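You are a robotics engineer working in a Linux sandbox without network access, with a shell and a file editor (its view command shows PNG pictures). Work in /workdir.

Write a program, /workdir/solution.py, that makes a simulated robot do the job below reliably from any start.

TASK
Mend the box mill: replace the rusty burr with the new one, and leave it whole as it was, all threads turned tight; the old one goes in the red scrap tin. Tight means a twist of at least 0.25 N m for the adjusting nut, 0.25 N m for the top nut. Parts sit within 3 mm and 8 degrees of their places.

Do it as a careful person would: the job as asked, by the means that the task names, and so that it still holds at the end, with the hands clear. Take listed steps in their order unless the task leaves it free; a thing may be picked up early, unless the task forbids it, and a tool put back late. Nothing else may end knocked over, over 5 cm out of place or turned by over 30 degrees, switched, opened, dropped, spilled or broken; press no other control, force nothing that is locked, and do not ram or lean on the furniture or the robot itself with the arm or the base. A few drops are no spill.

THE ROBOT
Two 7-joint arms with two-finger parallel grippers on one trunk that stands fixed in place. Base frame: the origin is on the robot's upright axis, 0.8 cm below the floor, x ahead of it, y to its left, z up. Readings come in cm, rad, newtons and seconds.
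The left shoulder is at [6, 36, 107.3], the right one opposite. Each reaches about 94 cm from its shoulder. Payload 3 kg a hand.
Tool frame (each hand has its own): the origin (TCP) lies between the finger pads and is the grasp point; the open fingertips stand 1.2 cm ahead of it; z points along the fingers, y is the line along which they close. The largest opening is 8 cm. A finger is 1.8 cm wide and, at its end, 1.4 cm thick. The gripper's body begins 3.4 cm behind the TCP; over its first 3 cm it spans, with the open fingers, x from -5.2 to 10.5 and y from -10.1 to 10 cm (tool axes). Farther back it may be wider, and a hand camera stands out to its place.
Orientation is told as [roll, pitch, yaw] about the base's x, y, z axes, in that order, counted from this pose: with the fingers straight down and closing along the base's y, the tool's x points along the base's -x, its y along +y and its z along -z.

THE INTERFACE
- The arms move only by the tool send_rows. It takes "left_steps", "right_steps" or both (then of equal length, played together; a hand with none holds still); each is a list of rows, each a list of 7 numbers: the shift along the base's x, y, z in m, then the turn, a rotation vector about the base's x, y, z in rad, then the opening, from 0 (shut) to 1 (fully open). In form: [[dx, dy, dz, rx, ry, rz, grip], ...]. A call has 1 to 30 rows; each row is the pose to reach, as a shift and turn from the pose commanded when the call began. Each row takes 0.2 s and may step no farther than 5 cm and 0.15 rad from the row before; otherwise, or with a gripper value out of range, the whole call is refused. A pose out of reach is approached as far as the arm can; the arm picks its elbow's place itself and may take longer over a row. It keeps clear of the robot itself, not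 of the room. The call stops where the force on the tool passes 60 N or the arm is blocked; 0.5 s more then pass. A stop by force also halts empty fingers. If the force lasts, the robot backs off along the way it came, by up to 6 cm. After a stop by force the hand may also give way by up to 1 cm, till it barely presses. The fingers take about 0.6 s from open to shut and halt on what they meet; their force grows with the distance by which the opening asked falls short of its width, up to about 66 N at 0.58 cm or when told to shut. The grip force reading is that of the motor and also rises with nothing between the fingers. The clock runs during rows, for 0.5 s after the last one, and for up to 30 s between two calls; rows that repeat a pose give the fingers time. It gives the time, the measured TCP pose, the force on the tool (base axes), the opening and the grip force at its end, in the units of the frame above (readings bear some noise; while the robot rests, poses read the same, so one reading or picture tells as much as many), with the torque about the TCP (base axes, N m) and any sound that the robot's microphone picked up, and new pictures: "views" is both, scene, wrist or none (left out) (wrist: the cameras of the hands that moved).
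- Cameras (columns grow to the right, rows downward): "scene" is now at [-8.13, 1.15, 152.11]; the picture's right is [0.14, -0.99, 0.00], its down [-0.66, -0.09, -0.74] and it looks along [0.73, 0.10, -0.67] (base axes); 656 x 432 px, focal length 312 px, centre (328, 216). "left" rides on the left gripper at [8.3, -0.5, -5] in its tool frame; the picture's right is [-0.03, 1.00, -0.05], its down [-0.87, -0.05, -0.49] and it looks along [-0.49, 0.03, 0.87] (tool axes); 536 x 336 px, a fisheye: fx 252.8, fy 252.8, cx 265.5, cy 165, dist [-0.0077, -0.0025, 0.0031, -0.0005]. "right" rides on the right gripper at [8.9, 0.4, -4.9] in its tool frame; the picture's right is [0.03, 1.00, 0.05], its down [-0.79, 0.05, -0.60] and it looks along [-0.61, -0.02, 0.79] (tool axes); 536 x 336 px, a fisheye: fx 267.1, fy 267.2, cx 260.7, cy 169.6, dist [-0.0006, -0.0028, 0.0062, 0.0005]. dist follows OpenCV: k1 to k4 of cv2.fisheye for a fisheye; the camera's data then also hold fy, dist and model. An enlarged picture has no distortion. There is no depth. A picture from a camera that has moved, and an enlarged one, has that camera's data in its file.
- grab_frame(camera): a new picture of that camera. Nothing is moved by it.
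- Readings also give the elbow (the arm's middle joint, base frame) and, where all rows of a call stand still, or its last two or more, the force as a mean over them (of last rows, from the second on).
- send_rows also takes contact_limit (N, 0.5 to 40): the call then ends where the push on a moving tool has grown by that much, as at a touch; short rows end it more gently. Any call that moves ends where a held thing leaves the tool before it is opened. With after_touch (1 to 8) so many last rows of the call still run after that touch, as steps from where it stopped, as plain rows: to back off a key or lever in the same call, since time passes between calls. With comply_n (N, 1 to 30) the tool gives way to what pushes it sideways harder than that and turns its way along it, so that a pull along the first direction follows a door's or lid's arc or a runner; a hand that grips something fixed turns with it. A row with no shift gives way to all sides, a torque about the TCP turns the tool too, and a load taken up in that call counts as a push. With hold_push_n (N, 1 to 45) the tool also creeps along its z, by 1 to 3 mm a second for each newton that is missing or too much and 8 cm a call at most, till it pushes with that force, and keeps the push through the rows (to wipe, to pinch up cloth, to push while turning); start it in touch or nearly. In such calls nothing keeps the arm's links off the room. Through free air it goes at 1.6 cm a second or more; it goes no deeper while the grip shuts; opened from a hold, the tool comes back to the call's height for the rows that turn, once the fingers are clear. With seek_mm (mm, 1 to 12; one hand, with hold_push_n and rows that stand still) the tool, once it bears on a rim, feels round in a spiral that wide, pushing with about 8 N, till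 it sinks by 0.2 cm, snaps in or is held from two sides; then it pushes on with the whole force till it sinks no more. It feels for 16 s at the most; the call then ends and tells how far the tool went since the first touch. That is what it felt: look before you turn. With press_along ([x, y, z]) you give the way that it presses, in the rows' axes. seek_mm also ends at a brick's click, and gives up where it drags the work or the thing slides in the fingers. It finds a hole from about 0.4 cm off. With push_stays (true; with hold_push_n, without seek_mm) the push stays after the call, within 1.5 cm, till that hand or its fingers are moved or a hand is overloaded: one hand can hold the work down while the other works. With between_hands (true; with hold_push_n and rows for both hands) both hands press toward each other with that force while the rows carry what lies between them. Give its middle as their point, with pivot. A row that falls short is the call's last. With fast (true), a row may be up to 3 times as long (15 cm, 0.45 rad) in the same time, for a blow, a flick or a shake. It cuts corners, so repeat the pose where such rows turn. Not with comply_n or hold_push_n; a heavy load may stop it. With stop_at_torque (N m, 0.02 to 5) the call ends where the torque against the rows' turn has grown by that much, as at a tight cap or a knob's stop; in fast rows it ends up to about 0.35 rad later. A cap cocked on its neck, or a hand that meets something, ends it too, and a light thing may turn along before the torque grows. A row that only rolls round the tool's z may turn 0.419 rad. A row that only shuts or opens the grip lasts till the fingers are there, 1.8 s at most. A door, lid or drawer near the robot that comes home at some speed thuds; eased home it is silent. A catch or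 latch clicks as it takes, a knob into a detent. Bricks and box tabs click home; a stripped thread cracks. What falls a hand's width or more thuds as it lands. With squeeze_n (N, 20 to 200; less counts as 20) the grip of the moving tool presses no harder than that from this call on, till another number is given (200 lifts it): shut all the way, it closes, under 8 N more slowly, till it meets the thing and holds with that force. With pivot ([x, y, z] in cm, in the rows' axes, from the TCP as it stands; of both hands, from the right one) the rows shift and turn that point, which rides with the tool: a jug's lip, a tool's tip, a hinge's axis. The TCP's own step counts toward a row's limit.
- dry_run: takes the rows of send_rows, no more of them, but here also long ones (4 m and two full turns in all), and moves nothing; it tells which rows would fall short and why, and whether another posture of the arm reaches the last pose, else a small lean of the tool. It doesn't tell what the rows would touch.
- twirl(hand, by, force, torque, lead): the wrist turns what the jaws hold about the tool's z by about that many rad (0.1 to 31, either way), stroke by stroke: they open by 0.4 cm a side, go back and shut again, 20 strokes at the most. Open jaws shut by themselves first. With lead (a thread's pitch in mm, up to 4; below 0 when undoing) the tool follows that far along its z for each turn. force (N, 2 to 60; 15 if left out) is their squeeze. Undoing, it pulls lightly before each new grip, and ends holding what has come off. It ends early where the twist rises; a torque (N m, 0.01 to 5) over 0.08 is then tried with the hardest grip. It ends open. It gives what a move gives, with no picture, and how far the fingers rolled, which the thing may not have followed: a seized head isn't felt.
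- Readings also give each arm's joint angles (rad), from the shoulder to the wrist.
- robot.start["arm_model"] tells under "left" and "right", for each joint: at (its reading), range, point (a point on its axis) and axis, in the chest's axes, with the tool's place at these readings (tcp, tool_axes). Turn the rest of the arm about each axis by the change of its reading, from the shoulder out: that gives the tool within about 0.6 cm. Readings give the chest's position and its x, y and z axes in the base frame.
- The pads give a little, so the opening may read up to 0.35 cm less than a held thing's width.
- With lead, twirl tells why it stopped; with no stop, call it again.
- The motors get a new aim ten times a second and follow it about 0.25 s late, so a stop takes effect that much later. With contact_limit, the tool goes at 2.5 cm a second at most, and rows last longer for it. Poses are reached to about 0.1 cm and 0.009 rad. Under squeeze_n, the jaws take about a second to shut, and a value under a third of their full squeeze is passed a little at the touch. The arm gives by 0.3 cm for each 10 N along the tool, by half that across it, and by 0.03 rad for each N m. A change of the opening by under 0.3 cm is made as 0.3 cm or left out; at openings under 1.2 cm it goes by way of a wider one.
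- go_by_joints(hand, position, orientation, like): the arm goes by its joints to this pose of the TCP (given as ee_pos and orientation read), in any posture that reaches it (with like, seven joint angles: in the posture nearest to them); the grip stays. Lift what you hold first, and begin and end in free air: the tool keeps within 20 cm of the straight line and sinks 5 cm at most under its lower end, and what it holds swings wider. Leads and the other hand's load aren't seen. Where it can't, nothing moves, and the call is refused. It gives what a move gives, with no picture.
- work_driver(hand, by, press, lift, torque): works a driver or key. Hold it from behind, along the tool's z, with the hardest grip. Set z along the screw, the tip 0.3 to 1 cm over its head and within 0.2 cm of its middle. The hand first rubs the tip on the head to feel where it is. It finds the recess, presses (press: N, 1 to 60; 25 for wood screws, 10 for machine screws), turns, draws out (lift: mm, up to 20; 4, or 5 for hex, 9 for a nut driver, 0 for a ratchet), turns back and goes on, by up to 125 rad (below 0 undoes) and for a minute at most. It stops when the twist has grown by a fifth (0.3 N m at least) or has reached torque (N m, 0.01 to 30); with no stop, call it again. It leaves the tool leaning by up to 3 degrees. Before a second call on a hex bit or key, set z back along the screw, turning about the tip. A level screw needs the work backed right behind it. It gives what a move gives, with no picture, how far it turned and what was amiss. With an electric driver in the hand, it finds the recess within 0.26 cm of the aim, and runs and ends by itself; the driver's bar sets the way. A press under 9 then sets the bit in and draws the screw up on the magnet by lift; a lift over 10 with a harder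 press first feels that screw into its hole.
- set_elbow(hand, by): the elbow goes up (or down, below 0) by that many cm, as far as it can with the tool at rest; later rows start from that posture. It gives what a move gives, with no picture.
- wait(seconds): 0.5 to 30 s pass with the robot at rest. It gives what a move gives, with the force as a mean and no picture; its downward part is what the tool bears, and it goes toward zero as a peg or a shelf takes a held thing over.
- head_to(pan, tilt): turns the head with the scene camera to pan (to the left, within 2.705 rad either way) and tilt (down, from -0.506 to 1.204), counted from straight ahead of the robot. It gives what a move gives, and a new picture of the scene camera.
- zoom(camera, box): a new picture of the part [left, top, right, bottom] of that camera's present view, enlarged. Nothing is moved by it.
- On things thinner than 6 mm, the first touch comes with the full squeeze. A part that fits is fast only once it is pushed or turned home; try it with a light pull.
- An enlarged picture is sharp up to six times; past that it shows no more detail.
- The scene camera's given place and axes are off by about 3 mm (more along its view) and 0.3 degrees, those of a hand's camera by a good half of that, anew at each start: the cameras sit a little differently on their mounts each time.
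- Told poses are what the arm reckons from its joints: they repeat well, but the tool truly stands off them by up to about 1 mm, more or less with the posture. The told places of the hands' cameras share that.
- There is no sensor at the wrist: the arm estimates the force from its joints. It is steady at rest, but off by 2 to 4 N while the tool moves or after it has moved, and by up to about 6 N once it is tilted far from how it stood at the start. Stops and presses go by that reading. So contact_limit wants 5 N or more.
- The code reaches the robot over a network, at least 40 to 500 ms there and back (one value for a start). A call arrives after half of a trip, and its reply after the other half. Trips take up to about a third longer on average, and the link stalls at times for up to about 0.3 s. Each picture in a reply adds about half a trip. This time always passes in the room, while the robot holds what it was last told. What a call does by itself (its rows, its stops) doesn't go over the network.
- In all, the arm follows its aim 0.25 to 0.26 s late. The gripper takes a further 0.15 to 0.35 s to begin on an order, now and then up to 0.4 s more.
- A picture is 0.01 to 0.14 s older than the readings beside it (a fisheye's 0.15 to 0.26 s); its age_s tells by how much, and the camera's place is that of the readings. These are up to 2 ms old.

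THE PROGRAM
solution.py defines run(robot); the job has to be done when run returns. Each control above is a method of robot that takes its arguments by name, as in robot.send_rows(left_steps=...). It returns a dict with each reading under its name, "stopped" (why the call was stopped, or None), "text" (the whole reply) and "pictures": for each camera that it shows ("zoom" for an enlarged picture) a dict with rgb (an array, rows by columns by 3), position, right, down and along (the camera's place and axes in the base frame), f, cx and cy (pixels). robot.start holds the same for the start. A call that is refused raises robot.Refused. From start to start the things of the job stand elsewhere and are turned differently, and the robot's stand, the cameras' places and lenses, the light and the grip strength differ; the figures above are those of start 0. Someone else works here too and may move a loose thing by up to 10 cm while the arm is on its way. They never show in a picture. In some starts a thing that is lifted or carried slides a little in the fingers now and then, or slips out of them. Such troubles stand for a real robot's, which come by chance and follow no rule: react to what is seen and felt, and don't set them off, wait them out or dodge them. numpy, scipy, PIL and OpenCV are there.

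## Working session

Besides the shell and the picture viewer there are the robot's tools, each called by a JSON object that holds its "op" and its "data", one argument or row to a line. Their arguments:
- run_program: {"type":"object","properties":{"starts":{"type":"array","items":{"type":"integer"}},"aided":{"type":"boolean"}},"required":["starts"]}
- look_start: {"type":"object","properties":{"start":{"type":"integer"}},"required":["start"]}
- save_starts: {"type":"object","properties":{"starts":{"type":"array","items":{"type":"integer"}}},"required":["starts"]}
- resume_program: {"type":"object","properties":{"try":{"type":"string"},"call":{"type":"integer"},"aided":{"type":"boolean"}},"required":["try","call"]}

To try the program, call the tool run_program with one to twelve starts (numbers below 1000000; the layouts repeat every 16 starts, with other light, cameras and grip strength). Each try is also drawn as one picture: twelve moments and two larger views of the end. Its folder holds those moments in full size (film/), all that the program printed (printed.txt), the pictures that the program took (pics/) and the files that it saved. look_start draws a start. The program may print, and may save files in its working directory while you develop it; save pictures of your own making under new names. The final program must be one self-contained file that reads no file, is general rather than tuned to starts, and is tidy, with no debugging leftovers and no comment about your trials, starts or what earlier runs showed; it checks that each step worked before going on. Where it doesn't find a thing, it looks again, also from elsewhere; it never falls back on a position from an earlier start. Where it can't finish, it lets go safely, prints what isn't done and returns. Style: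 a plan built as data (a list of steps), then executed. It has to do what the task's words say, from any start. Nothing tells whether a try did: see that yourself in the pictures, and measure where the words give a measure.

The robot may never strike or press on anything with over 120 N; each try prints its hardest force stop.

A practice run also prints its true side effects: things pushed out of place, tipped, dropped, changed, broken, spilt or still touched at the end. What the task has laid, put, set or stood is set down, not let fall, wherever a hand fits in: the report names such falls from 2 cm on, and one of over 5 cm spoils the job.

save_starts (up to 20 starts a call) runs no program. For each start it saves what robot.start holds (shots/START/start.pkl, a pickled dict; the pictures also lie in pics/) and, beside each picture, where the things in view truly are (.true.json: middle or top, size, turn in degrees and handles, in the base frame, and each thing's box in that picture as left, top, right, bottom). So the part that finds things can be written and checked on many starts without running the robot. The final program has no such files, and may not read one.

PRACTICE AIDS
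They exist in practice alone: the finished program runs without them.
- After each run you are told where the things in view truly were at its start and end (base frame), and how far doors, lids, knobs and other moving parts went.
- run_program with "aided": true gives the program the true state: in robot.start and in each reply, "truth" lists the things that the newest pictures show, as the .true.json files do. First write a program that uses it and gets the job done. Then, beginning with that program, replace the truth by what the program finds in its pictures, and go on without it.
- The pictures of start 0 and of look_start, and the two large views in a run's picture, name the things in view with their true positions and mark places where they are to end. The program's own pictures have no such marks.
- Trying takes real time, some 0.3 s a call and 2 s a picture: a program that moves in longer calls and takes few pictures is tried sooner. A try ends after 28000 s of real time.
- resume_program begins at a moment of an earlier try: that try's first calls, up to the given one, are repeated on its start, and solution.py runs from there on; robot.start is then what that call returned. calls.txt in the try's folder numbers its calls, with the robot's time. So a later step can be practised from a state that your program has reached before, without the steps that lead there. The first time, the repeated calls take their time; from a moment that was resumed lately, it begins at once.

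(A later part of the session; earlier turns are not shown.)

```bash
cd /workdir && cat dev/src/10_geometry.py dev/src/20_shapes.py
```

```text
import cv2
import numpy as np
from scipy.optimize import least_squares
from scipy.spatial import ConvexHull, cKDTree
from scipy.spatial.transform import Rotation

# ---------------------------------------------------------------- geometry

UP = np.array([0.0, 0.0, 1.0])
FINGERS_DOWN = np.diag([-1.0, 1.0, -1.0])


def spin(vector):
    return Rotation.from_rotvec(vector).as_matrix()


def posed(yaw, pitch=0.0, roll=0.0):
    return Rotation.from_euler("xyz", [roll, pitch, yaw]).as_matrix()


def heading(angle):
    return np.array([np.cos(angle), np.sin(angle), 0.0])


def bearing(vector):
    return float(np.arctan2(vector[1], vector[0]))


def span(vector):
    return float(np.hypot(vector[0], vector[1]))


def wrap(angle, period=2 * np.pi):
    return (angle + period / 2) % period - period / 2


def at_height(point, z):
    return np.array([point[0], point[1], z])


def project(cam, points):
    """Pixels at which a camera sees the points."""
    rel = np.asarray(points, float) - cam["position"]
    x, y, z = rel @ cam["right"], rel @ cam["down"], rel @ cam["along"]
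    if cam.get("model") == "fisheye":
        r = np.maximum(np.hypot(x, y), 1e-9)
        angle = np.arctan2(r, z)
        gain = angle * np.polyval([*cam["dist"][::-1], 1.0], angle ** 2) / r
    else:
        gain = 1 / np.maximum(z, 1e-3)
    return np.stack([cam["cx"] + cam["f"] * x * gain,
                     cam["cy"] + cam.get("fy", cam["f"]) * y * gain], -1)


def in_picture(pic, pixels, margin=1):
    height, width = pic["rgb"].shape[:2]
    return np.all((pixels > margin) & (pixels < [width - margin, height - margin]), -1)


class Chart:
    """A picture redrawn from straight above, true to scale on one level plane."""

    def __init__(self, pic, middle, half, cell):
        steps = [np.arange(-round(h / cell), round(h / cell) + 1) * cell for h in half]
        x, y = np.meshgrid(*steps, indexing="ij")
        self.cell = cell
        self.points = np.dstack([x, y, 0 * x]) + middle
        pixels = project(pic, self.points)
        self.seen = in_picture(pic, pixels)
        blur = 0.4 * cell * pic["f"] / np.linalg.norm(middle - pic["position"])
        smooth = cv2.GaussianBlur(pic["rgb"].astype(np.float32), (0, 0), max(blur, 0.4))
        self.rgb = cv2.remap(smooth, (pixels - 0.5).astype(np.float32), None,
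                             cv2.INTER_LINEAR, borderMode=cv2.BORDER_REPLICATE)
        self.log = np.log(self.rgb + 6)

    def offsets(self, reach, yaw=0.0):
        """Coordinates of a square of cells, along and across a direction."""
        steps = np.arange(-round(reach / self.cell), round(reach / self.cell) + 1) * self.cell
        x, y = np.meshgrid(steps, steps, indexing="ij")
        return x * np.cos(yaw) + y * np.sin(yaw), y * np.cos(yaw) - x * np.sin(yaw)

    def peak(self, score):
        cell = np.unravel_index(np.argmax(score), score.shape)
        return float(score[cell]), self.points[cell].copy()


def mean_under(field, mask):
    """The mean of a field under a mask, for every place of the mask's middle."""
    kernel = mask.astype(np.float32)
    return cv2.filter2D(field.astype(np.float32), -1, kernel / kernel.sum(),
                        borderType=cv2.BORDER_REPLICATE)


# ---------------------------------------------------------------- shapes
# Sizes are in cm for a mill of scale 1; the scale is measured on the mill at hand.

class Shape:
    """A thing as convex solids, and as circles (x, z, radius, facing) on its level faces."""

    def __init__(self, solids, circles=()):
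        self.solids, self.circles = list(solids), list(circles)
        self.walls = [np.unique(ConvexHull(s).equations.round(4), axis=0) for s in self.solids]
        self.core = np.array([0.4 * s.mean(0) + 0.6 * corner for s in self.solids[:2]
                              for corner in s[::max(1, len(s) // 12)]])


def lathe(profile, x=0.0):
    """The corners of a solid of revolution with this profile of (radius, z)."""
    angles = np.linspace(0, 2 * np.pi, 40, endpoint=False)
    return np.array([r * heading(a) + [x, 0, z] for r, z in profile for a in angles])


def block(xs, ys, zs):
    return np.array([[x, y, z] for x in xs for y in ys for z in zs], float)


RIM_Z, RIM_OUTER, RIM_INNER = 11.2, 5.21, 4.09
BOX_HALF, BOX_TOP, SPINDLE_TOP = 5.65, 7.8, 15.6
PIN_X, KNOB_X = 4.55, 7.2

RIM = Shape([], [(0, RIM_Z, RIM_OUTER, 1), (0, RIM_Z, RIM_INNER, 1)])
BODY = Shape([block((-BOX_HALF, BOX_HALF), (-BOX_HALF, BOX_HALF), (BOX_TOP - 0.4, BOX_TOP)),
              lathe([(3.0, 9.4), (RIM_OUTER, RIM_Z - 0.4), (RIM_OUTER, RIM_Z)]),
              *(lathe([(0.27, RIM_Z), (0.27, RIM_Z + 0.5), (0.18, RIM_Z + 0.6)], x)
                for x in (-PIN_X, PIN_X)),
              lathe([(0.39, RIM_Z), (0.39, SPINDLE_TOP - 0.1), (0.29, SPINDLE_TOP)])],
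             RIM.circles)
BULK = Shape([block((-6.2, 6.2), (-7.0, 7.0), (0, BOX_TOP)), lathe([(5.5, BOX_TOP), (5.5, 11.8)])])
BURR = Shape([lathe([(1.71, 0), (0.95, 1.8)]), lathe([(0.8, 1.8), (0.8, 3.25)])],
             [(0, 3.25, 0.46, 1), (0, 3.25, 0.8, 1)])
BRIDGE = Shape([np.vstack([lathe([(0.8, 0), (0.8, 0.9)], x) for x in (-4.6, 4.6)]),
                lathe([(1.3, 0), (1.3, 0.9)])],
               [(0, 0.9, 0.48, 1), (-PIN_X, 0.9, 0.4, 1), (PIN_X, 0.9, 0.4, 1)])
ADJUSTER = Shape([lathe([(1.68, 0), (1.68, 1.0)])], [(0, 1.0, 0.5, 1)])
HANDLE = Shape([lathe([(1.0, 0), (1.0, 1.3)]), block((0.8, KNOB_X), (-0.55, 0.55), (0.5, 1.05)),
                lathe([(0.7, 1.3), (1.25, 2.9), (1.15, 3.5), (0.6, 4.0)], KNOB_X)],
               [(0, 1.3, 0.46, 1)])
TOP_NUT = Shape([lathe([(1.15, 0), (1.15, 1.14), (1.07, 1.58), (0.94, 1.77), (0.55, 1.97), (0.1, 2.08)])])


class Pose:
    """Where a shape is: its origin, its axes as columns, and its scale."""

    def __init__(self, origin, axes, scale):
        self.origin, self.axes, self.scale = np.asarray(origin, float), axes, scale

    @property
    def yaw(self):
        return bearing(self.axes[:, 0])

    def out(self, points):
        return self.origin + self.scale * np.asarray(points, float) @ self.axes.T

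    def into(self, points):
        return (points - self.origin) @ self.axes / self.scale

    def seen_from(self, frame):
        return Pose(frame.into(self.origin), frame.axes.T @ self.axes, self.scale)

    def carried_by(self, frame):
        return Pose(frame.out(self.origin), frame.axes @ self.axes, self.scale)

    def moved(self, change):
        """The pose after a change of (shift, turn about the origin, growth)."""
        return Pose(self.origin + change[:3], spin(change[3:6]) @ self.axes,
                    self.scale * (1 + change[6]))


# ---------------------------------------------------------------- fitting shapes to pictures

def hidden(points, eye, walls):
    """Which points a convex solid hides from the eye."""
    depth = points @ walls[:, :3].T + walls[:, 3] + 0.02
    rate = (eye - points) @ walls[:, :3].T
    cross = -depth / np.where(np.abs(rate) < 1e-9, 1e-9, rate)
    return (np.where(rate < 0, cross, 0).max(1, initial=0)
            < np.where(rate >= 0, cross, 1).min(1, initial=1))


def outline(shape, pose, cam, screens=()):
    """Points on a shape's visible edges and the edges' directions, in the shape's frame."""
    eye = pose.into(cam["position"])
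    points, tangents = [], []
    for index, solid in enumerate(shape.solids):
        pixels = project(cam, pose.out(solid)).astype(np.float32)
        loop = solid[cv2.convexHull(pixels, returnPoints=False)[:, 0]]
        sides = np.roll(loop, -1, 0) - loop
        lengths = np.linalg.norm(sides, axis=1)
        ends = np.cumsum(lengths)
        marks = np.arange(0.01, ends[-1], 0.12)
        side = np.searchsorted(ends, marks)
        way = sides[side] / lengths[side, None]
        spots = loop[side] + way * (marks - ends[side] + lengths[side])[:, None]
        bare = np.ones(len(spots), bool)
        for walls in shape.walls[:index] + shape.walls[index + 1:]:
            bare &= (spots @ walls[:, :3].T + walls[:, 3]).max(1) > 0.05
        points.append(spots[bare])
        tangents.append(way[bare])
    for x, z, radius, facing in shape.circles:
        if (eye[2] - z) * facing > 0:
            rays = np.array([heading(a) for a in np.arange(0, 2 * np.pi, 0.12 / radius)])
            points.append(radius * rays + [x, 0, z])
            tangents.append(np.cross(UP, rays))
    points, tangents = np.vstack(points), np.vstack(tangents)
    shown = in_picture(cam, project(cam, pose.out(points)), 4)
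    for other, place in [(shape, pose), *screens]:
        for walls in other.walls:
            shown &= ~hidden(place.into(pose.out(points)), place.into(cam["position"]), walls)
    return points[shown], tangents[shown]


def nearest_edges(pic, points, ahead, reach):
    """For each point of an outline, the picture's edge within reach (cm) across it.

    Gives the edges' pixels, their normals in cm for each pixel, and how distinct they are.
    """
    if "tones" not in pic:
        pic["tones"] = np.log(cv2.GaussianBlur(pic["rgb"].astype(np.float32), (0, 0), 1.0) + 20)
    pixels = project(pic, points)
    along = project(pic, ahead) - pixels
    along /= np.maximum(np.linalg.norm(along, axis=1, keepdims=True), 1e-9)
    normals = along[:, ::-1] * [1, -1]
    per_cm = pic["f"] / np.mean((points - pic["position"]) @ pic["along"])
    width = max(reach * per_cm, 2.5)
    steps = np.arange(-np.ceil(width) - 1, np.ceil(width) + 1.1, 0.5)
    lines = pixels[:, None] + steps[:, None] * normals[:, None] - 0.5
    strips = np.mean([cv2.remap(pic["tones"], (lines + k * along[:, None]).astype(np.float32), None,
                                cv2.INTER_LINEAR, borderMode=cv2.BORDER_REPLICATE)
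                      for k in (-2, 0, 2)], 0)
    slope = np.linalg.norm(strips[:, 4:] - strips[:, :-4], axis=-1)
    steps = steps[2:-2]
    crest = (slope[:, 1:-1] >= slope[:, :-2]) & (slope[:, 1:-1] >= slope[:, 2:])
    merit = crest * np.sqrt(slope[:, 1:-1]) * np.exp(-0.5 * (steps[1:-1] / width) ** 2)
    rows, best = np.arange(len(points)), 1 + np.argmax(merit, 1)
    before, top, after = (slope[rows, best + k] for k in (-1, 0, 1))
    offset = steps[best] + np.clip(0.25 * (after - before) / (2 * top - before - after + 1e-6), -0.5, 0.5)
    distinct = np.clip((top - 0.02) / 0.04, 0, 1) * crest[rows, best - 1]
    return pixels + offset[:, None] * normals, normals / per_cm, distinct


def corrected(pic, error):
    """A picture with its camera shifted and turned by an error given in the camera's axes."""
    axes = np.array([pic["right"], pic["down"], pic["along"]], float).T
    right, down, along = (axes @ spin(error[3:])).T
    return {**pic, "position": pic["position"] + axes @ error[:3],
            "right": right, "down": down, "along": along}


def freedoms(*changes):
    """Ways in which a pose may change, each as (kind, direction, how far it usually does)."""
    rows = np.zeros((len(changes), 13))
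    for row, (kind, direction, size) in zip(rows, changes):
        first = {"shift": 0, "turn": 3, "grow": 6, "camera shift": 7, "camera turn": 10}[kind]
        row[first:first + len(direction)] = np.multiply(direction, size)
    return rows


class Fit:
    """A shape's pose, drawn onto the edges in some pictures within the given freedoms."""

    def __init__(self, shape, pose, pics, free, reaches=(0.4, 0.25, 0.12, 0.06), screens=()):
        amounts = np.zeros(len(free))
        self.pose, self.camera_error, self.support = pose, np.zeros(6), 0.0

        def misses(values, matches):
            change = values @ free
            place = pose.moved(change)
            return np.concatenate([
                np.sum((project(corrected(pic, change[7:]), place.out(points)) - edges) * normals, 1)
                for pic, points, edges, normals, _ in matches])

        for reach in reaches:
            matches = []
            for pic in pics:
                cam = corrected(pic, self.camera_error)
                points, tangents = outline(shape, self.pose, cam, screens)
                if len(points) > 8:
                    matches.append((pic, points, *nearest_edges(
                        cam, self.pose.out(points), self.pose.out(points + 0.01 * tangents), reach)))
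                    pic["tones"] = cam["tones"]
            if not matches:
                self.support = 0.0
                return
            distinct = np.concatenate([match[-1] for match in matches])
            for softness in (reach, reach / 2, reach / 3, reach / 3):
                weights = np.sqrt(distinct) / (1 + (misses(amounts, matches) / softness) ** 2)
                amounts = least_squares(lambda v: np.r_[weights * misses(v, matches) / 0.08, v],
                                        amounts, method="lm", max_nfev=4 * len(free) + 4).x
            change = amounts @ free
            self.pose, self.camera_error = pose.moved(change), change[7:]
            self.support = float(np.mean(distinct * (np.abs(misses(amounts, matches)) < 0.035)))


def sample(field, pixels):
    """A picture's values at the pixels."""
    cells = np.clip(pixels.astype(int), 0, np.array(field.shape[1::-1]) - 1)
    return field[cells[..., 1], cells[..., 0]]


def edge_field(pic, blur):
    """The edges' directions as cosine and sine of the doubled angle, fading where they are weak."""
    tones = cv2.GaussianBlur(np.log(pic["rgb"].astype(np.float32) + 20), (0, 0), blur)
    dv, du = np.gradient(tones, axis=(0, 1))
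    uu, vv, uv = (du * du).sum(-1), (dv * dv).sum(-1), (du * dv).sum(-1)
    return np.dstack([uu - vv, 2 * uv]) / (uu + vv + (0.04 / blur) ** 2)[..., None]


def likeness(shape, pose, shifts, pic, edges, colour=None, screens=()):
    """How well a picture shows the shape at each shift from a pose, by edges and by colour."""
    points, tangents = outline(shape, pose, pic, screens)
    if len(points) < 20:
        return np.zeros(len(shifts))
    some = np.linspace(0, len(points) - 1, 70 if len(shifts) > 1 else 500).astype(int)
    spots = pose.out(points[some])
    along = project(pic, pose.out(points[some] + 0.01 * tangents[some])) - project(pic, spots)
    doubled = 2 * np.arctan2(along[:, 0], -along[:, 1])
    pixels = project(pic, spots + shifts[:, None])
    agreement = np.sum(sample(edges, pixels) * np.c_[np.cos(doubled), np.sin(doubled)], -1)
    score = np.mean(agreement * in_picture(pic, pixels), 1)
    if colour is not None:
        score *= sample(colour, project(pic, pose.out(shape.core) + shifts[:, None])).mean(1)
    return score


def level_grid(reach, step):
    x, y = np.meshgrid(*[np.arange(-round(reach / step), round(reach / step) + 1) * step] * 2)
    return np.c_[x.ravel(), y.ravel(), np.zeros(x.size)]


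def pixels_per_cm(pic, point):
    return pic["f"] / np.linalg.norm(point - pic["position"])


def find_rim(pic, middle, scales, reach, screens=()):
    """The hopper's rim on the level of a guess at its middle: score, middle and scale."""
    edges = edge_field(pic, 0.1 * pixels_per_cm(pic, middle))
    shifts = level_grid(reach, 0.2)
    found = []
    for scale in scales:
        pose = Pose(middle - scale * RIM_Z * UP, np.eye(3), scale)
        score = likeness(RIM, pose, shifts, pic, edges, screens=screens)
        found.append((score.max(), middle + shifts[np.argmax(score)], scale))
    return max(found, key=lambda item: item[0])


def best_yaw(shape, pose, pics, yaws, screens=()):
    """The yaw at which a shape on the mill's axis best matches the pictures."""
    fields = [edge_field(pic, 0.12 * pixels_per_cm(pic, pose.origin)) for pic in pics]
    scores = [sum(likeness(shape, Pose(pose.origin, posed(yaw - pose.yaw) @ pose.axes, pose.scale),
                           np.zeros((1, 3)), pic, edges, screens=screens)[0]
                  for pic, edges in zip(pics, fields)) for yaw in yaws]
    return yaws[int(np.argmax(scores))]
```

```bash
cd /workdir && cat dev/src/30_room.py dev/src/35_things.py dev/src/40_arm.py
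```

```text
# ---------------------------------------------------------------- the board

BOARD_HALF = np.array([14.5, 31.7])
WORKTOP_HEIGHT = 77.2


class Board:
    """The mending board: middle of its top, direction of its short side, half sides."""

    def __init__(self, middle, yaw, half):
        self.middle, self.yaw, self.half = middle, yaw, half

    def inset(self, points):
        """How far inside the board's edge the points lie."""
        local = (np.asarray(points) - self.middle) @ posed(self.yaw)
        return np.min(self.half - np.abs(local[..., :2]), -1)

    def grid(self, step):
        points = self.middle + level_grid(self.half.max(), step) @ posed(self.yaw).T
        return points[self.inset(points) > 1]

    def corners(self, margin):
        signs = np.array([[1, 1, 0], [1, -1, 0], [-1, -1, 0], [-1, 1, 0]])
        return self.middle + signs * [*(self.half + margin), 0] @ posed(self.yaw).T


def spot_mill(pic, height):
    """Roughly where the mill stands: a dark reddish box under a grey hopper, on an even ground."""
    x, y = np.meshgrid(np.arange(40, 100.0), np.arange(-60, 80.0))
    places = np.c_[x.ravel(), y.ravel(), np.full(x.size, height)]
    ahead = (places - pic["position"]) * [1, 1, 0]
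    ahead /= np.linalg.norm(ahead, axis=1, keepdims=True)
    colours = np.log(cv2.GaussianBlur(pic["rgb"].astype(np.float32), (0, 0), 1.2) + 6)

    def colours_at(offsets):
        points = [places + a * ahead + b * np.cross(UP, ahead) + c * UP for a, b, c in offsets]
        return cv2.remap(colours, (project(pic, points) - 0.5).astype(np.float32), None,
                         cv2.INTER_LINEAR)

    around = colours_at([(a, b, 0) for a in (-7, -3, 1, 5, 9) for b in (-9, 9)]
                        + [(-9.5, b, 0) for b in (-5, 0, 5)])
    ground = np.median(around, 0)
    box = colours_at([(-5, b, c) for b in (-4.5, -2.5, 2.5, 4.5) for c in (1, 3.5, 6, 8)]) - ground
    hopper = colours_at([r * heading(a) + 11 * UP for r in (3, 4.5) for a in range(6)]) - ground
    score = (np.exp(-np.sum((around - ground) ** 2, -1) / 0.3).mean(0)
             * (np.clip(-box[..., 1] / 0.6, 0, 1)
                * np.clip((box[..., 0] - box[..., 1] + 0.04) / 0.1, 0, 1)).mean(0)
             * (np.clip(-hopper[..., 0] / 0.4, 0, 1)
                * np.clip((hopper[..., 2] - hopper[..., 0]) / 0.25, 0, 1)).mean(0))
    return places[np.argmax(score)] if score.max() > 0.25 else None


def find_board(pic, mill):
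    """The board round the mill: a rectangle of straight edges with one colour inside."""
    chart = Chart(pic, mill, (45, 65), 0.4)
    away = np.linalg.norm(chart.points - mill, axis=-1)
    colour = np.median(chart.log[(away > 9) & (away < 13)], 0)
    tint = chart.log - colour
    alike = np.exp(-(tint.mean(-1) / 0.4) ** 2 - tint.var(-1) / 0.003)
    slopes = np.gradient(cv2.GaussianBlur(chart.log, (0, 0), 0.8), chart.cell, axis=(0, 1))

    def edges(yaw):
        along, across = (np.linalg.norm(slopes[0] * np.cos(a) + slopes[1] * np.sin(a), axis=-1)
                         for a in (yaw, yaw + np.pi / 2))
        return [np.clip((a - 3 * b) / 0.08, 0, 1) for a, b in ((along, across), (across, along))]

    found = []
    for yaw in np.radians(np.arange(-36, 37, 1.5)):
        local = chart.offsets(38, yaw)
        out = np.maximum(*(np.abs(local[k]) - BOARD_HALF[k] for k in (0, 1)))
        score = 2 * mean_under(alike, np.abs(out + 3) < 1.5)
        for axis, edge in enumerate(edges(yaw)):
            for sign in (1, -1):
                line = (np.abs(sign * local[axis] - BOARD_HALF[axis]) < 0.25) & (out < 0.25)
                score += cv2.dilate(mean_under(edge, line), np.ones((5, 9), np.uint8))
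        found.append((*chart.peak(score * (away < 22)), yaw))
    score, middle, yaw = max(found, key=lambda item: item[0])
    if score < 2.2:
        return None
    half = BOARD_HALF.copy()
    local = (chart.points - middle) @ posed(yaw)
    for axis, edge in enumerate(edges(yaw)):
        beside = np.abs(local[..., 1 - axis]) < BOARD_HALF[1 - axis] - 3
        places = BOARD_HALF[axis] + np.arange(-3.2, 3.3, 0.4)
        sides = []
        for sign in (1, -1):
            profile = np.array([edge[beside & (np.abs(sign * local[..., axis] - p) < 0.25)].mean()
                                for p in places])
            sides.append(places[np.argmax(profile >= 0.6 * profile.max())] + 0.3)
        half[axis] = np.mean(sides)
        middle = middle + posed(yaw)[:, axis] * (sides[0] - sides[1]) / 2
    return Board(middle, yaw, half)



# ---------------------------------------------------------------- loose things on the board

MATERIALS = {
    "brass": lambda red, green, blue: (green - blue - 0.2) / 0.25,
    "iron": lambda red, green, blue: np.minimum(-red - 0.5, blue - red - 0.1) / 0.25,
    "steel": lambda red, green, blue: (blue - red - 0.1) / 0.25,
    "rust": lambda red, green, blue: np.minimum(-green - 0.3, 2 * (red - green) + 0.2) / 0.25,
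    "red": lambda red, green, blue: (red - green - 0.3) / 0.3,
    "board": lambda red, green, blue: 2 - np.maximum(abs(red - green), abs(green - blue)) / 0.12,
}
TIN_HALF, TIN_TOP, TIN_FLOOR = 4.5, 1.6, 0.4
TIN = Shape([block((-TIN_HALF, TIN_HALF), (-TIN_HALF, TIN_HALF), (0, TIN_TOP))])


def colour_map(pic, board, material, screens=()):
    """How much each pixel looks like a material, judged against the board's colour."""
    tones = np.log(cv2.GaussianBlur(pic["rgb"].astype(np.float32), (0, 0), 1.2) + 6)
    free = np.ones(tones.shape[:2], np.uint8)
    for shape, pose in screens:
        for solid in shape.solids:
            pixels = np.clip(project(pic, pose.out(solid)), -9999, 9999).astype(np.int32)
            cv2.fillConvexPoly(free, cv2.convexHull(pixels), 0)
    pixels = project(pic, board.grid(0.7))
    pixels = pixels[in_picture(pic, pixels) & (sample(free, pixels) > 0)]
    ground = np.median(sample(tones, pixels) if len(pixels) > 30 else tones.reshape(-1, 3), 0)
    return free * np.clip(MATERIALS[material](*np.moveaxis(tones - ground, -1, 0)), 0, 1)


def patches(pic, colour, board, radius):
    """Places on or by the board where a colour forms a patch of about that radius, best first."""
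    chart = Chart(pic, board.middle + UP, (32, 46), 0.3)
    field = (sample(colour, project(pic, chart.points)) * chart.seen
             * np.where(board.inset(chart.points) > 0, 1, 0.4))
    out = np.hypot(*chart.offsets(1.4 * radius + 2.6))
    score = (mean_under(field, out < radius)
             - 1.5 * mean_under(field, np.abs(out - 1.4 * radius - 2) < 0.5))
    found = []
    while len(found) < 3 and score.max() > 0.15:
        found.append(chart.peak(score)[1] - UP)
        score[np.linalg.norm(chart.points - found[-1], axis=-1) < 2 * radius + 2] = 0
    return found


def find_tin(pic, colour, guess):
    """The tin as the rectangle round the red patch near a guess."""
    chart = Chart(pic, guess + 0.8 * TIN_TOP * UP, (11, 11), 0.15)
    red = (sample(colour, project(pic, chart.points)) * chart.seen > 0.5).astype(np.uint8)
    red = cv2.morphologyEx(red, cv2.MORPH_CLOSE, np.ones((5, 5), np.uint8))
    contours = cv2.findContours(red.T.copy(), cv2.RETR_EXTERNAL, cv2.CHAIN_APPROX_NONE)[0]
    if not contours:
        return None
    middle, sides, angle = max(map(cv2.minAreaRect, contours), key=lambda box: min(box[1]))
    halves = np.array(sides) * chart.cell / 2
    if halves.min() < 0.7 * TIN_HALF or halves.max() > 1.4 * TIN_HALF:
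        return None
    origin = at_height(chart.points[0, 0, :2] + np.array(middle) * chart.cell, guess[2])
    return Pose(origin, posed(np.radians(angle)), halves.mean() / TIN_HALF)


# ---------------------------------------------------------------- the arm
# A stance is (x, y, z, yaw, lean) of the tool. A lean tips the wrist toward the yaw's heading,
# which brings the hand camera to the upper side.

WRIST_RANGE = (-3.35, 1.95)
LONGEST_STRETCH = 70.5
FINGERTIP = 1.22
HAND_BOXES = [((-3.3, -10.3, -11), (3.3, 10.3, -3.4)), ((-5.3, -4.5, -14), (10.8, 4.5, -3.4)),
              ((-7, -7, -34), (7, 7, -11))]


class Trouble(Exception):
    """A step did not work out."""


def stance(point, yaw, lean=0.0):
    return np.array([*point, yaw, lean], float)


def raised(pose, height):
    return pose + [0, 0, height, 0, 0]


def tool_frame(pose):
    return Pose(pose[:3], posed(pose[3], pose[4]) @ FINGERS_DOWN, 1.0)


def line(start, end, pace, turn):
    """Even steps between two stances, none longer than pace (cm) or turn (rad)."""
    change = end - start
    count = int(np.ceil(max(np.linalg.norm(change[:3]) / pace, np.linalg.norm(change[3:]) / turn, 1)))
    return [start + change * k / count for k in range(1, count + 1)]


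def zoom_box(cam, points):
    """The part of a camera's view that holds the points."""
    height, width = cam["rgb"].shape[:2]
    side = 60 if cam.get("model") == "fisheye" else 0
    pixels = project(cam, points)
    low = np.clip(pixels.min(0), [side, 0], [width - side - 40, height - 40])
    high = np.clip(pixels.max(0), low + 40, [width - side, height])
    return [int(value) for value in (*low, *high)]


class Arm:
    """One arm with its hand camera. It keeps count of the stance last commanded."""

    def __init__(self, robot, name):
        self.robot, self.name, self.reply = robot, name, robot.start
        self.side = 1 if name == "left" else -1
        self.shoulder = np.array([6.0, 36.0 * self.side, 107.3])
        self.aim = stance(self.read("ee_pos"), 0.0)
        self.commanded_axes, self.opening = FINGERS_DOWN, 8.0
        self.mount = robot.start["pictures"][name], self.frame
        self.camera_error = np.zeros(6)

    def read(self, key):
        return self.reply[f"{self.name}_{key}"]

    @property
    def frame(self):
        roll, pitch, yaw = self.read("orientation")
        return Pose(self.read("ee_pos"), posed(yaw, pitch, roll) @ FINGERS_DOWN, 1.0)

    @property
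    def measured(self):
        _, lean, yaw = self.read("orientation")
        return stance(self.read("ee_pos"), self.aim[3] + wrap(yaw - self.aim[3]), lean)

    def yaw_for(self, point, wrist):
        """The tool's yaw over a point, with the last joint at that angle."""
        return bearing(point - self.shoulder) + self.side * wrist

    def wound(self, pose):
        """The stance with its yaw counted so that the last joint is nearest to its middle."""
        middle = self.yaw_for(pose[:3], np.mean(WRIST_RANGE))
        return stance(pose[:3], middle + wrap(pose[3] - middle), pose[4])

    def spare_reach(self, pose):
        along = tool_frame(pose).axes[:, 2]
        wrist = pose[:3] - 21 * along - self.shoulder
        return LONGEST_STRETCH - np.hypot(np.linalg.norm(np.cross(wrist, along)) - 8.8, wrist @ along)

    def within_reach(self, pose):
        while self.spare_reach(pose) < 1:
            pose = pose - stance(0.5 * heading(bearing(pose[:3] - self.shoulder)), 0)
        return pose

    def ease(self, pose, opening, obstacles):
        """The least margin that a stance leaves to the arm's limits and to things around."""
        wrist = self.side * (pose[3] - self.yaw_for(pose[:3], 0))
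        local = tool_frame(pose).into(obstacles)
        fingers = ((-1, -opening / 2 - 2, -3.4), (1, opening / 2 + 2, FINGERTIP))
        gaps = []
        for low, high in [fingers, *HAND_BOXES]:
            outside = np.maximum(low - local, local - high)
            distance = np.linalg.norm(outside.clip(0), axis=1) + outside.max(1).clip(max=0)
            gaps.append(distance.min(initial=99))
        flange = tool_frame(pose).out([0, 0, -21])
        forearm = flange + np.outer(np.linspace(0.1, 0.5, 9), self.shoulder - flange)
        gaps.append(np.linalg.norm(obstacles[:, None] - forearm, axis=2).min(initial=99) - 7)
        return min(*gaps, self.spare_reach(pose),
                   1 + 8 * min(wrist - WRIST_RANGE[0], WRIST_RANGE[1] - wrist))

    def play(self, path, openings=None, **guards):
        """Run through stances. Tells whether the tool got to the last one."""
        openings = openings or [self.opening] * len(path)
        for first in range(0, len(path), 30):
            poses, rows = path[first:first + 30], []
            for pose, self.opening in zip(poses, openings[first:]):
                turn = Rotation.from_matrix(tool_frame(pose).axes @ self.commanded_axes.T).as_rotvec()
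                if abs(pose[3] - self.aim[3] - turn[2]) > np.pi:
                    turn *= 1 - 2 * np.pi / np.linalg.norm(turn)
                rows.append([*(pose[:3] - self.aim[:3]) / 100, *turn, self.opening / 8])
            self.reply = self.robot.send_rows(**{f"{self.name}_steps": np.array(rows).tolist()}, **guards)
            start, self.aim, stop = self.aim, poses[-1], self.reply["stopped"] or ""
            strayed = np.linalg.norm((self.measured - self.aim) * [1, 1, 1, 10, 10]) > 1.0
            if "row's line" in stop:
                way = self.aim - start
                self.aim = start + way * ((self.measured - start) @ way) / max(way @ way, 1e-9)
            elif stop or strayed:
                self.aim = (start + self.aim) / 2
                self.aim, self.commanded_axes = self.measured, self.frame.axes
                if "left the tool" in stop:
                    raise Trouble("the part slipped out of the fingers")
                return False
            self.commanded_axes = tool_frame(self.aim).axes
            if stop:
                return False
        return True

    def go(self, *poses):
        """Move through free air by way of these stances, and come to rest."""
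        for _ in range(3):
            path = [self.aim]
            for pose in poses:
                path += line(path[-1], pose, 3.0, 0.135)
            arrived = self.play(path[1:] + path[-1:])
            if self.reply["stopped"]:
                break
            askew = Rotation.from_matrix(self.frame.axes @ self.commanded_axes.T).magnitude()
            if arrived and np.linalg.norm(self.frame.origin - self.aim[:3]) < 0.16 and askew < 0.013:
                return
            self.aim, self.commanded_axes, poses = self.measured, self.frame.axes, poses[-1:]
        raise Trouble(f"the {self.name} arm did not get where it was sent")

    def feel(self, goal, limit=7, pace=0.2):
        """Move toward a stance until something is met. Tells how far short the tool stays."""
        for _ in range(5):
            before = self.aim
            if self.play(line(self.aim, goal, pace, 0.1), contact_limit=limit):
                break
            if np.linalg.norm((self.aim - before)[:3]) < 0.3:
                break
        return float(np.linalg.norm((goal - self.measured)[:3]))

    def jaws(self, opening, squeeze=200):
        self.play([self.aim] * 2, [opening] * 2, squeeze_n=squeeze)
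        return self.read("width")

    def regrip(self, pose, opening, squeeze):
        """Open, roll the hand to another stance on the same axis, and shut again."""
        centred = stance(pose[:3], self.aim[3], pose[4])
        path = [self.aim, *line(self.aim, centred, 0.5, 0.1), *line(centred, pose, 1, 0.4), pose, pose]
        self.play(path, [opening] * (len(path) - 2) + [0, 0], squeeze_n=squeeze)
        return self.read("width")

    def look(self, point, radius):
        """An enlarged picture of the ball round a point, by the hand camera."""
        pic, then = self.mount
        turn = self.frame.axes @ then.axes.T
        cam = {**pic, "position": self.frame.out(then.into(pic["position"])),
               **{key: turn @ pic[key] for key in ("right", "down", "along")}}
        ball = point + radius * lathe([(np.cos(a), np.sin(a)) for a in np.linspace(-1.4, 1.4, 7)])
        reply = self.robot.zoom(camera=self.name, box=zoom_box(cam, ball))
        return corrected(reply["pictures"]["zoom"], self.camera_error)

    def fingers(self):
        """The fingers and the palm as a shape with its pose, for what they hide."""
        gap = self.read("width") / 2
        finger = np.vstack([block((-1, 1), (gap - 0.1, gap + 1.5), (1.3, -0.9)),
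                            block((-1.2, 1.2), (gap + 0.9, gap + 2.8), (-4.5,))])
        palm = block((-2.4, 2.4), (-6, 6), (-3.5, -5))
        return Shape([finger, finger * [1, -1, 1], palm]), self.frame

    def withdraw(self):
        """Rise and go to the side, out of the head camera's view."""
        self.go(raised(self.aim, max(0.0, 110 - self.aim[2])), stance([36, 50 * self.side, 112], 0))
```

```bash
cd /workdir && cat dev/src/50_bench.py
```

```text
# ---------------------------------------------------------------- knowing where things are

GRIP_HEIGHT = 1.42
BURR_LEAN = 0.68
THREAD_PITCH, THREAD_LENGTH = 0.125, 0.7
X_AXIS, Y_AXIS = np.eye(3)[:2]


class Part:
    """A part of the mill: what it is like, how it is held, and where it is now.

    Its place is "mill", "hand", "board", "tin" or "unknown". In the hand, its pose is told in the
    tool's frame.
    """

    def __init__(self, name, shape, material, seat, width, grip=(0, 0, 0), lean=0.0):
        self.name, self.shape, self.material = name, shape, material
        self.seat, self.width, self.grip, self.lean = seat, width, np.array(grip, float), lean
        corners = np.vstack(shape.solids)
        self.middle = (corners.min(0) + corners.max(0)) / 2
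        self.radius = np.linalg.norm(corners - self.middle, axis=1).max()
        self.round, self.threaded = grip[0] == 0, material == "brass"
        self.place, self.pose, self.run_on = "mill", None, 0.0


def mill_parts():
    parts = [Part("top nut", TOP_NUT, "brass", 14.4, 2.3),
             Part("handle", HANDLE, "iron", 13.1, 1.15, (3.05, 0, 0)),
             Part("adjusting nut", ADJUSTER, "brass", 12.1, 3.3),
             Part("bridge", BRIDGE, "iron", RIM_Z, 1.55, (2.95, 0, 0)),
             Part("rusty burr", BURR, "rust", 7.78, 1.5, (0, 0, 1.9), BURR_LEAN),
             Part("new burr", BURR, "steel", 7.78, 1.5, (0, 0, 1.9), BURR_LEAN)]
    parts[-1].place = "unknown"
    return {part.name: part for part in parts}


def meeting_point(eyes, points):
    """The point nearest to the rays from the eyes through the points, and each ray's miss."""
    rays = (points - eyes) / np.linalg.norm(points - eyes, axis=1, keepdims=True)
    across = np.eye(3) - rays[:, :, None] * rays[:, None]
    point = np.linalg.solve(across.sum(0), np.einsum("nij,nj->i", across, eyes))
    return point, np.linalg.norm(np.einsum("nij,nj->ni", across, point - eyes), axis=1)


def posts(shape, pose):
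    """Points that fill the space under a shape, down to its foot."""
    points = []
    for solid in shape.solids:
        corners = solid[::5] if len(solid) > 8 else solid
        shares = np.linspace(0, 1, 13)[:, None, None, None]
        points.append((shares * corners[:, None] + (1 - shares) * corners).reshape(-1, 3))
    points = np.vstack(points)
    return pose.out(points[np.unique(np.round(points / 0.7), axis=0, return_index=True)[1]])


class Bench:
    """The board with the mill, its parts and the tin, as the cameras show them."""

    def __init__(self, robot):
        self.robot = robot
        self.arms = [Arm(robot, "left"), Arm(robot, "right")]
        self.parts = mill_parts()
        self.arm = self.board = self.mill = self.tin = self.overview = None

    @property
    def travel_height(self):
        return self.mill.out(17.2 * UP)[2] + 3.5

    def on_axis(self, height):
        return Pose(self.mill.out(height * UP), self.mill.axes, self.mill.scale)

    def pose_of(self, part):
        return part.pose.carried_by(self.arm.frame) if part.place == "hand" else part.pose

    def things(self, places, without=None):
        return [(part.shape, self.pose_of(part)) for part in self.parts.values()
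                if part.place in places and part is not without]

    def screens(self, without=None):
        """What may hide a thing from the hand camera."""
        return [self.arm.fingers(), *self.things(("mill", "hand", "board", "tin"), without)]

    def obstacles(self, without=None):
        things = [(BULK, self.mill), (BODY, self.mill), *self.things(("mill", "board", "tin"), without)]
        return np.vstack([posts(*thing) for thing in things + [(TIN, self.tin)] * bool(self.tin)])

    def travel(self, goal):
        """Take the hand over everything to a stance, feeling its way down to it."""
        arm, height = self.arm, max(self.travel_height, goal[2])
        arm.go(raised(arm.aim, max(0.0, self.travel_height - arm.aim[2])),
               arm.within_reach(raised(goal, height - goal[2])))
        if height > goal[2] and arm.feel(goal, limit=10, pace=0.5) > 0.5:
            raise Trouble("the hand met something on its way down")

    def look_down(self, point, radius, rise=0.0):
        """A picture of a place on the board from straight above it."""
        yaw = self.arm.yaw_for(point, -3.0)
        over = at_height(point + 8 * heading(yaw), self.travel_height + rise)
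        self.travel(self.arm.within_reach(stance(over, yaw, BURR_LEAN)))
        return self.arm.look(point, radius)

    def look_at_board(self):
        """An enlarged picture of the whole board by the head camera."""
        scene = self.robot.grab_frame(camera="scene")["pictures"]["scene"]
        box = zoom_box(scene, self.board.corners(7))
        return self.robot.zoom(camera="scene", box=box)["pictures"]["zoom"]

    def find_mill(self):
        for arm in self.arms:
            arm.withdraw()
        pan, tilt = self.robot.start["head pan, tilt"]
        for turn in (0.0, 0.3, -0.3):
            scene = self.robot.head_to(pan=pan + turn, tilt=tilt)["pictures"]["scene"]
            place = spot_mill(scene, WORKTOP_HEIGHT)
            self.board = None if place is None else find_board(scene, place)
            if self.board:
                self.mill = Pose(place, np.eye(3), 1.0)
                self.arm = min(self.arms, key=lambda arm: span(place - arm.shoulder))
                self.overview = self.look_at_board()
                return self.measure_mill()
        raise Trouble("the mill on its board is not to be seen")

    def measure_mill(self):
        """Look at the hopper's rim from all sides, for the mill's place, size and yaw."""
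        arm, middle = self.arm, self.mill.out(RIM_Z * UP)
        arm.camera_error = np.zeros(6)
        outward = heading(bearing(middle - arm.shoulder))
        self.survey, rims = [], []
        for back, aside, height, wrist, lean in [(0, 0, 20, 0, 0), (0, -6, 12, 0, 0), (0, 6, 12, 0, 0),
                                                 (0, 0, 12, -1.55, 0), (0, 0, 12, -3.1, 0),
                                                 (6, 0, 12, -3.1, 0.6)]:
            point = middle - back * outward + aside * np.cross(UP, outward) + height * UP
            arm.go(arm.within_reach(stance(point, arm.yaw_for(point, wrist), lean)))
            reach = 2.5 if rims else 6.0
            self.survey.append(arm.look(middle, 6 + reach))
            score, middle, scale = find_rim(self.survey[-1], middle, np.arange(0.78, 1.25, 0.02), reach)
            if score < 0.4:
                raise Trouble("the hand camera does not show the mill's rim")
            rims.append([*middle, scale])
        rims, eyes = np.array(rims), np.array([pic["position"] for pic in self.survey])
        middle, misses = meeting_point(eyes, rims[:, :3])
        if misses.max() > 0.9:
            raise Trouble("the views of the mill do not agree")
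        scale = np.median(rims[:, 3] * (eyes[:, 2] - middle[2]) / (eyes[:, 2] - rims[:, 2]))
        self.mill = Pose(middle - scale * RIM_Z * UP, np.eye(3), scale)
        self.fit_survey(0.5)
        yaws = np.radians(np.arange(-180, 180, 4))
        crank = best_yaw(HANDLE, self.on_axis(self.parts["handle"].seat), self.survey, yaws)
        bar = best_yaw(BRIDGE, self.on_axis(RIM_Z), self.survey, crank + yaws / 2)
        self.mill.axes = posed(bar)
        for part in self.parts.values():
            part.pose = self.on_axis(part.seat) if part.place == "mill" else None
        self.parts["handle"].pose.axes = posed(crank)

    def fit_survey(self, height_doubt):
        """Fit the rim and the hand camera's mounting error to all views at once."""
        fit = Fit(RIM, self.mill, self.survey, freedoms(
            ("shift", X_AXIS, 1), ("shift", Y_AXIS, 1), ("shift", UP, height_doubt), ("grow", [1], 0.1),
            *(("camera shift", axis, 0.2) for axis in np.eye(3)),
            *(("camera turn", axis, 0.004) for axis in np.eye(3))), (0.4, 0.3, 0.2, 0.12, 0.06))
        if fit.support < 0.35:
            raise Trouble("the mill's rim does not fit its pictures")
        self.arm.camera_error = fit.camera_error
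        self.move_mill(fit.pose)
        self.board.middle = at_height(self.board.middle, self.mill.origin[2])

    def move_mill(self, pose):
        """Note a new pose of the mill, with all that sits on it."""
        for part in self.parts.values():
            if part.pose and part.place == "mill":
                part.pose = part.pose.seen_from(self.mill).carried_by(pose)
                part.pose.scale = pose.scale
        self.mill = pose

    def sight_mill(self):
        """Bring the mill's pose up to date from over it, and give the picture."""
        free = freedoms(("shift", X_AXIS, 1), ("shift", Y_AXIS, 1), ("turn", UP, 0.1))
        for reach in (2, 12, 2, 12, 2):
            middle = self.mill.out(RIM_Z * UP)
            hover = self.arm.aim
            if reach > 2:
                self.travel(self.arm.within_reach(stance(middle + 20 * UP, *hover[3:])))
            pic = self.arm.look(middle + 1.5 * UP, 6.5 + reach)
            screens = self.screens() if reach == 2 else ()
            score, found, _ = find_rim(pic, middle, [self.mill.scale], reach, screens)
            if score > 0.4:
                pose = Pose(self.mill.origin + found - middle, self.mill.axes, self.mill.scale)
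                self.move_mill(pose)
                yaw = best_yaw(BODY, pose, [pic], pose.yaw + np.arange(-0.6, 0.61, 0.025), self.screens())
                self.move_mill(Pose(pose.origin, posed(yaw), pose.scale))
                fit = Fit(BODY, self.mill, [pic], free, (0.25, 0.12, 0.06), self.screens())
                log("mill", fit, score) #DEV
                if reach == 2 and fit.support > 0.35:
                    self.move_mill(fit.pose)
                    return pic
            if reach > 2:
                self.travel(stance(at_height(self.mill.origin, self.travel_height), *hover[3:]))
        raise Trouble("the mill is not to be seen where it stood")

    def mill_stands(self):
        """Whether the mill is still where it was, and has not come up with a part."""
        middle = self.mill.out(RIM_Z * UP)
        score = find_rim(self.arm.look(middle, 7), middle, [self.mill.scale], 0.4, self.screens())[0]
        log("stands", None, score) #DEV
        return score > 0.35

    def fit_on_mill(self, part, pic, guess):
        """The fit of a part on the spindle, from a guess at its pose."""
        free = [("shift", X_AXIS, 0.04), ("shift", Y_AXIS, 0.04), ("shift", UP, 0.3)]
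        if not part.round:
            free += [("turn", UP, 0.1), ("turn", guess.axes[:, 1], 0.1)]
        fit = Fit(part.shape, guess, [pic], freedoms(*free), screens=[(BODY, self.mill), *self.screens(part)])
        log("on mill " + part.name, fit) #DEV
        return fit

    def fit_on_board(self, part, pic, guess, reach, turns=(0.0,)):
        """The pose of a part that stands on the board near a guess, or None."""
        screens = [(BULK, self.mill), *self.screens(part)]
        colour = colour_map(pic, self.board, part.material, screens)
        edges = edge_field(pic, 0.07 * pixels_per_cm(pic, guess.origin))
        shifts, found = level_grid(reach, 0.12), []
        for turn in turns:
            axes = posed(guess.yaw + turn)
            middle = at_height(guess.out(part.middle), self.board.middle[2])
            pose = Pose(middle - self.mill.scale * part.middle[0] * axes[:, 0], axes, self.mill.scale)
            score = likeness(part.shape, pose, shifts, pic, edges, 0.3 + colour, screens)
            found.append((score.max(), pose.moved([*shifts[np.argmax(score)], 0, 0, 0, 0])))
        pose = max(found, key=lambda item: item[0])[1]
        free = [("shift", X_AXIS, 1), ("shift", Y_AXIS, 1), ("turn", UP, 1e-4 if part.round else 0.1)]
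        fit = Fit(part.shape, pose, [pic], freedoms(*free), (0.25, 0.12, 0.06), screens)
        share = sample(colour, project(pic, fit.pose.out(part.shape.core))).mean()
        log("on board " + part.name, fit, share) #DEV
        return fit.pose if fit.support > 0.4 and share > 0.15 else None

    def views_of_board(self, near):
        """Pictures in which to look for a thing: round a place, then of all the board."""
        if near is None:
            yield self.overview
        else:
            yield self.look_down(at_height(near, self.board.middle[2]), 17, rise=7)
        self.arm.withdraw()
        yield self.look_at_board()
        for along in (0, -20, 20):
            yield self.look_down(self.board.middle + posed(self.board.yaw) @ [-3, along, 0], 19, rise=12)

    def search(self, part):
        """Find a part that lies somewhere on the board."""
        turns = [0.0] if part.round else np.radians(np.arange(0, 360, 4))
        for pic in self.views_of_board(part.pose and part.pose.out(part.middle)):
            colour = colour_map(pic, self.board, part.material, [(BULK, self.mill), *self.screens(part)])
            for spot in patches(pic, colour, self.board, 1.1):
                guess = Pose(spot - self.mill.scale * part.middle, np.eye(3), self.mill.scale)
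                close = self.look_down(spot, part.radius + 4)
                pose = self.fit_on_board(part, close, guess, 3.2, turns)
                if pose:
                    part.place, part.pose = "board", pose
                    return
        raise Trouble(f"the {part.name} is not to be found")

    def sight_tin(self, guess):
        pic = self.look_down(guess, 10)
        colour = colour_map(pic, self.board, "red", [(BULK, self.mill), *self.screens()])
        return find_tin(pic, colour, at_height(guess, self.board.middle[2]))

    def search_tin(self):
        """Bring the tin's place up to date, looking for it if it is not where it was."""
        near = self.tin and self.tin.origin
        self.tin = self.tin and self.sight_tin(near)
        for pic in () if self.tin else self.views_of_board(near):
            colour = colour_map(pic, self.board, "red", [(BULK, self.mill), *self.screens()])
            for spot in patches(pic, colour, self.board, 3.5):
                self.tin = self.sight_tin(spot)
                if self.tin:
                    return
        if not self.tin:
            raise Trouble("the scrap tin is not to be found")

    def sight_in_hand(self, part):
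        """Bring up to date how a part sits between the fingers."""
        frame, pose = self.arm.frame, self.pose_of(part)
        pic = self.arm.look(pose.out(part.middle * [0, 0, 1]), min(part.radius, 4.5) + 1.5)
        pivot = pose.into(frame.origin)
        edges = edge_field(pic, 0.06 * pixels_per_cm(pic, pose.origin))
        shifts = level_grid(0.9, 0.06)[:, [0, 2, 1]] @ frame.axes.T
        screens, found = [self.arm.fingers()], []
        for tip in np.arange(-0.3, 0.31, 0.05):
            axes = spin(tip * frame.axes[:, 1]) @ pose.axes
            tipped = Pose(frame.origin - pose.scale * axes @ pivot, axes, pose.scale)
            score = (likeness(part.shape, tipped, shifts, pic, edges, screens=screens)
                     - 0.15 * np.linalg.norm(shifts, axis=1) - 0.3 * abs(tip))
            found.append((score.max(), tipped.moved([*shifts[np.argmax(score)], 0, 0, 0, 0])))
        slid = Fit(part.shape, max(found, key=lambda item: item[0])[1], [pic], freedoms(
            *(("shift", axis, 0.05) for axis in frame.axes.T), ("turn", frame.axes[:, 1], 0.015)),
            (0.15, 0.08, 0.05), screens)
        stayed = Fit(part.shape, pose, [pic], freedoms(
            ("shift", pic["right"], 0.02), ("shift", frame.axes[:, 2], 0.02), ("shift", frame.axes[:, 0], 0.01),
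            ("grow", [1], 0.01)), (0.1, 0.06, 0.05), screens)
        log("in hand " + part.name, slid, (slid.pose.origin - pose.origin) @ frame.axes, Rotation.from_matrix(slid.pose.axes @ pose.axes.T).as_rotvec() @ frame.axes[:, 1], "stayed", stayed.support, (stayed.pose.origin - pose.origin) @ frame.axes) #DEV
        stayed.pose.scale = pose.scale
        fit = stayed if stayed.support > 0.85 * slid.support else slid
        if fit.support < 0.35:
            raise Trouble(f"the {part.name} sits askew in the fingers")
        part.pose = fit.pose.seen_from(frame)
```

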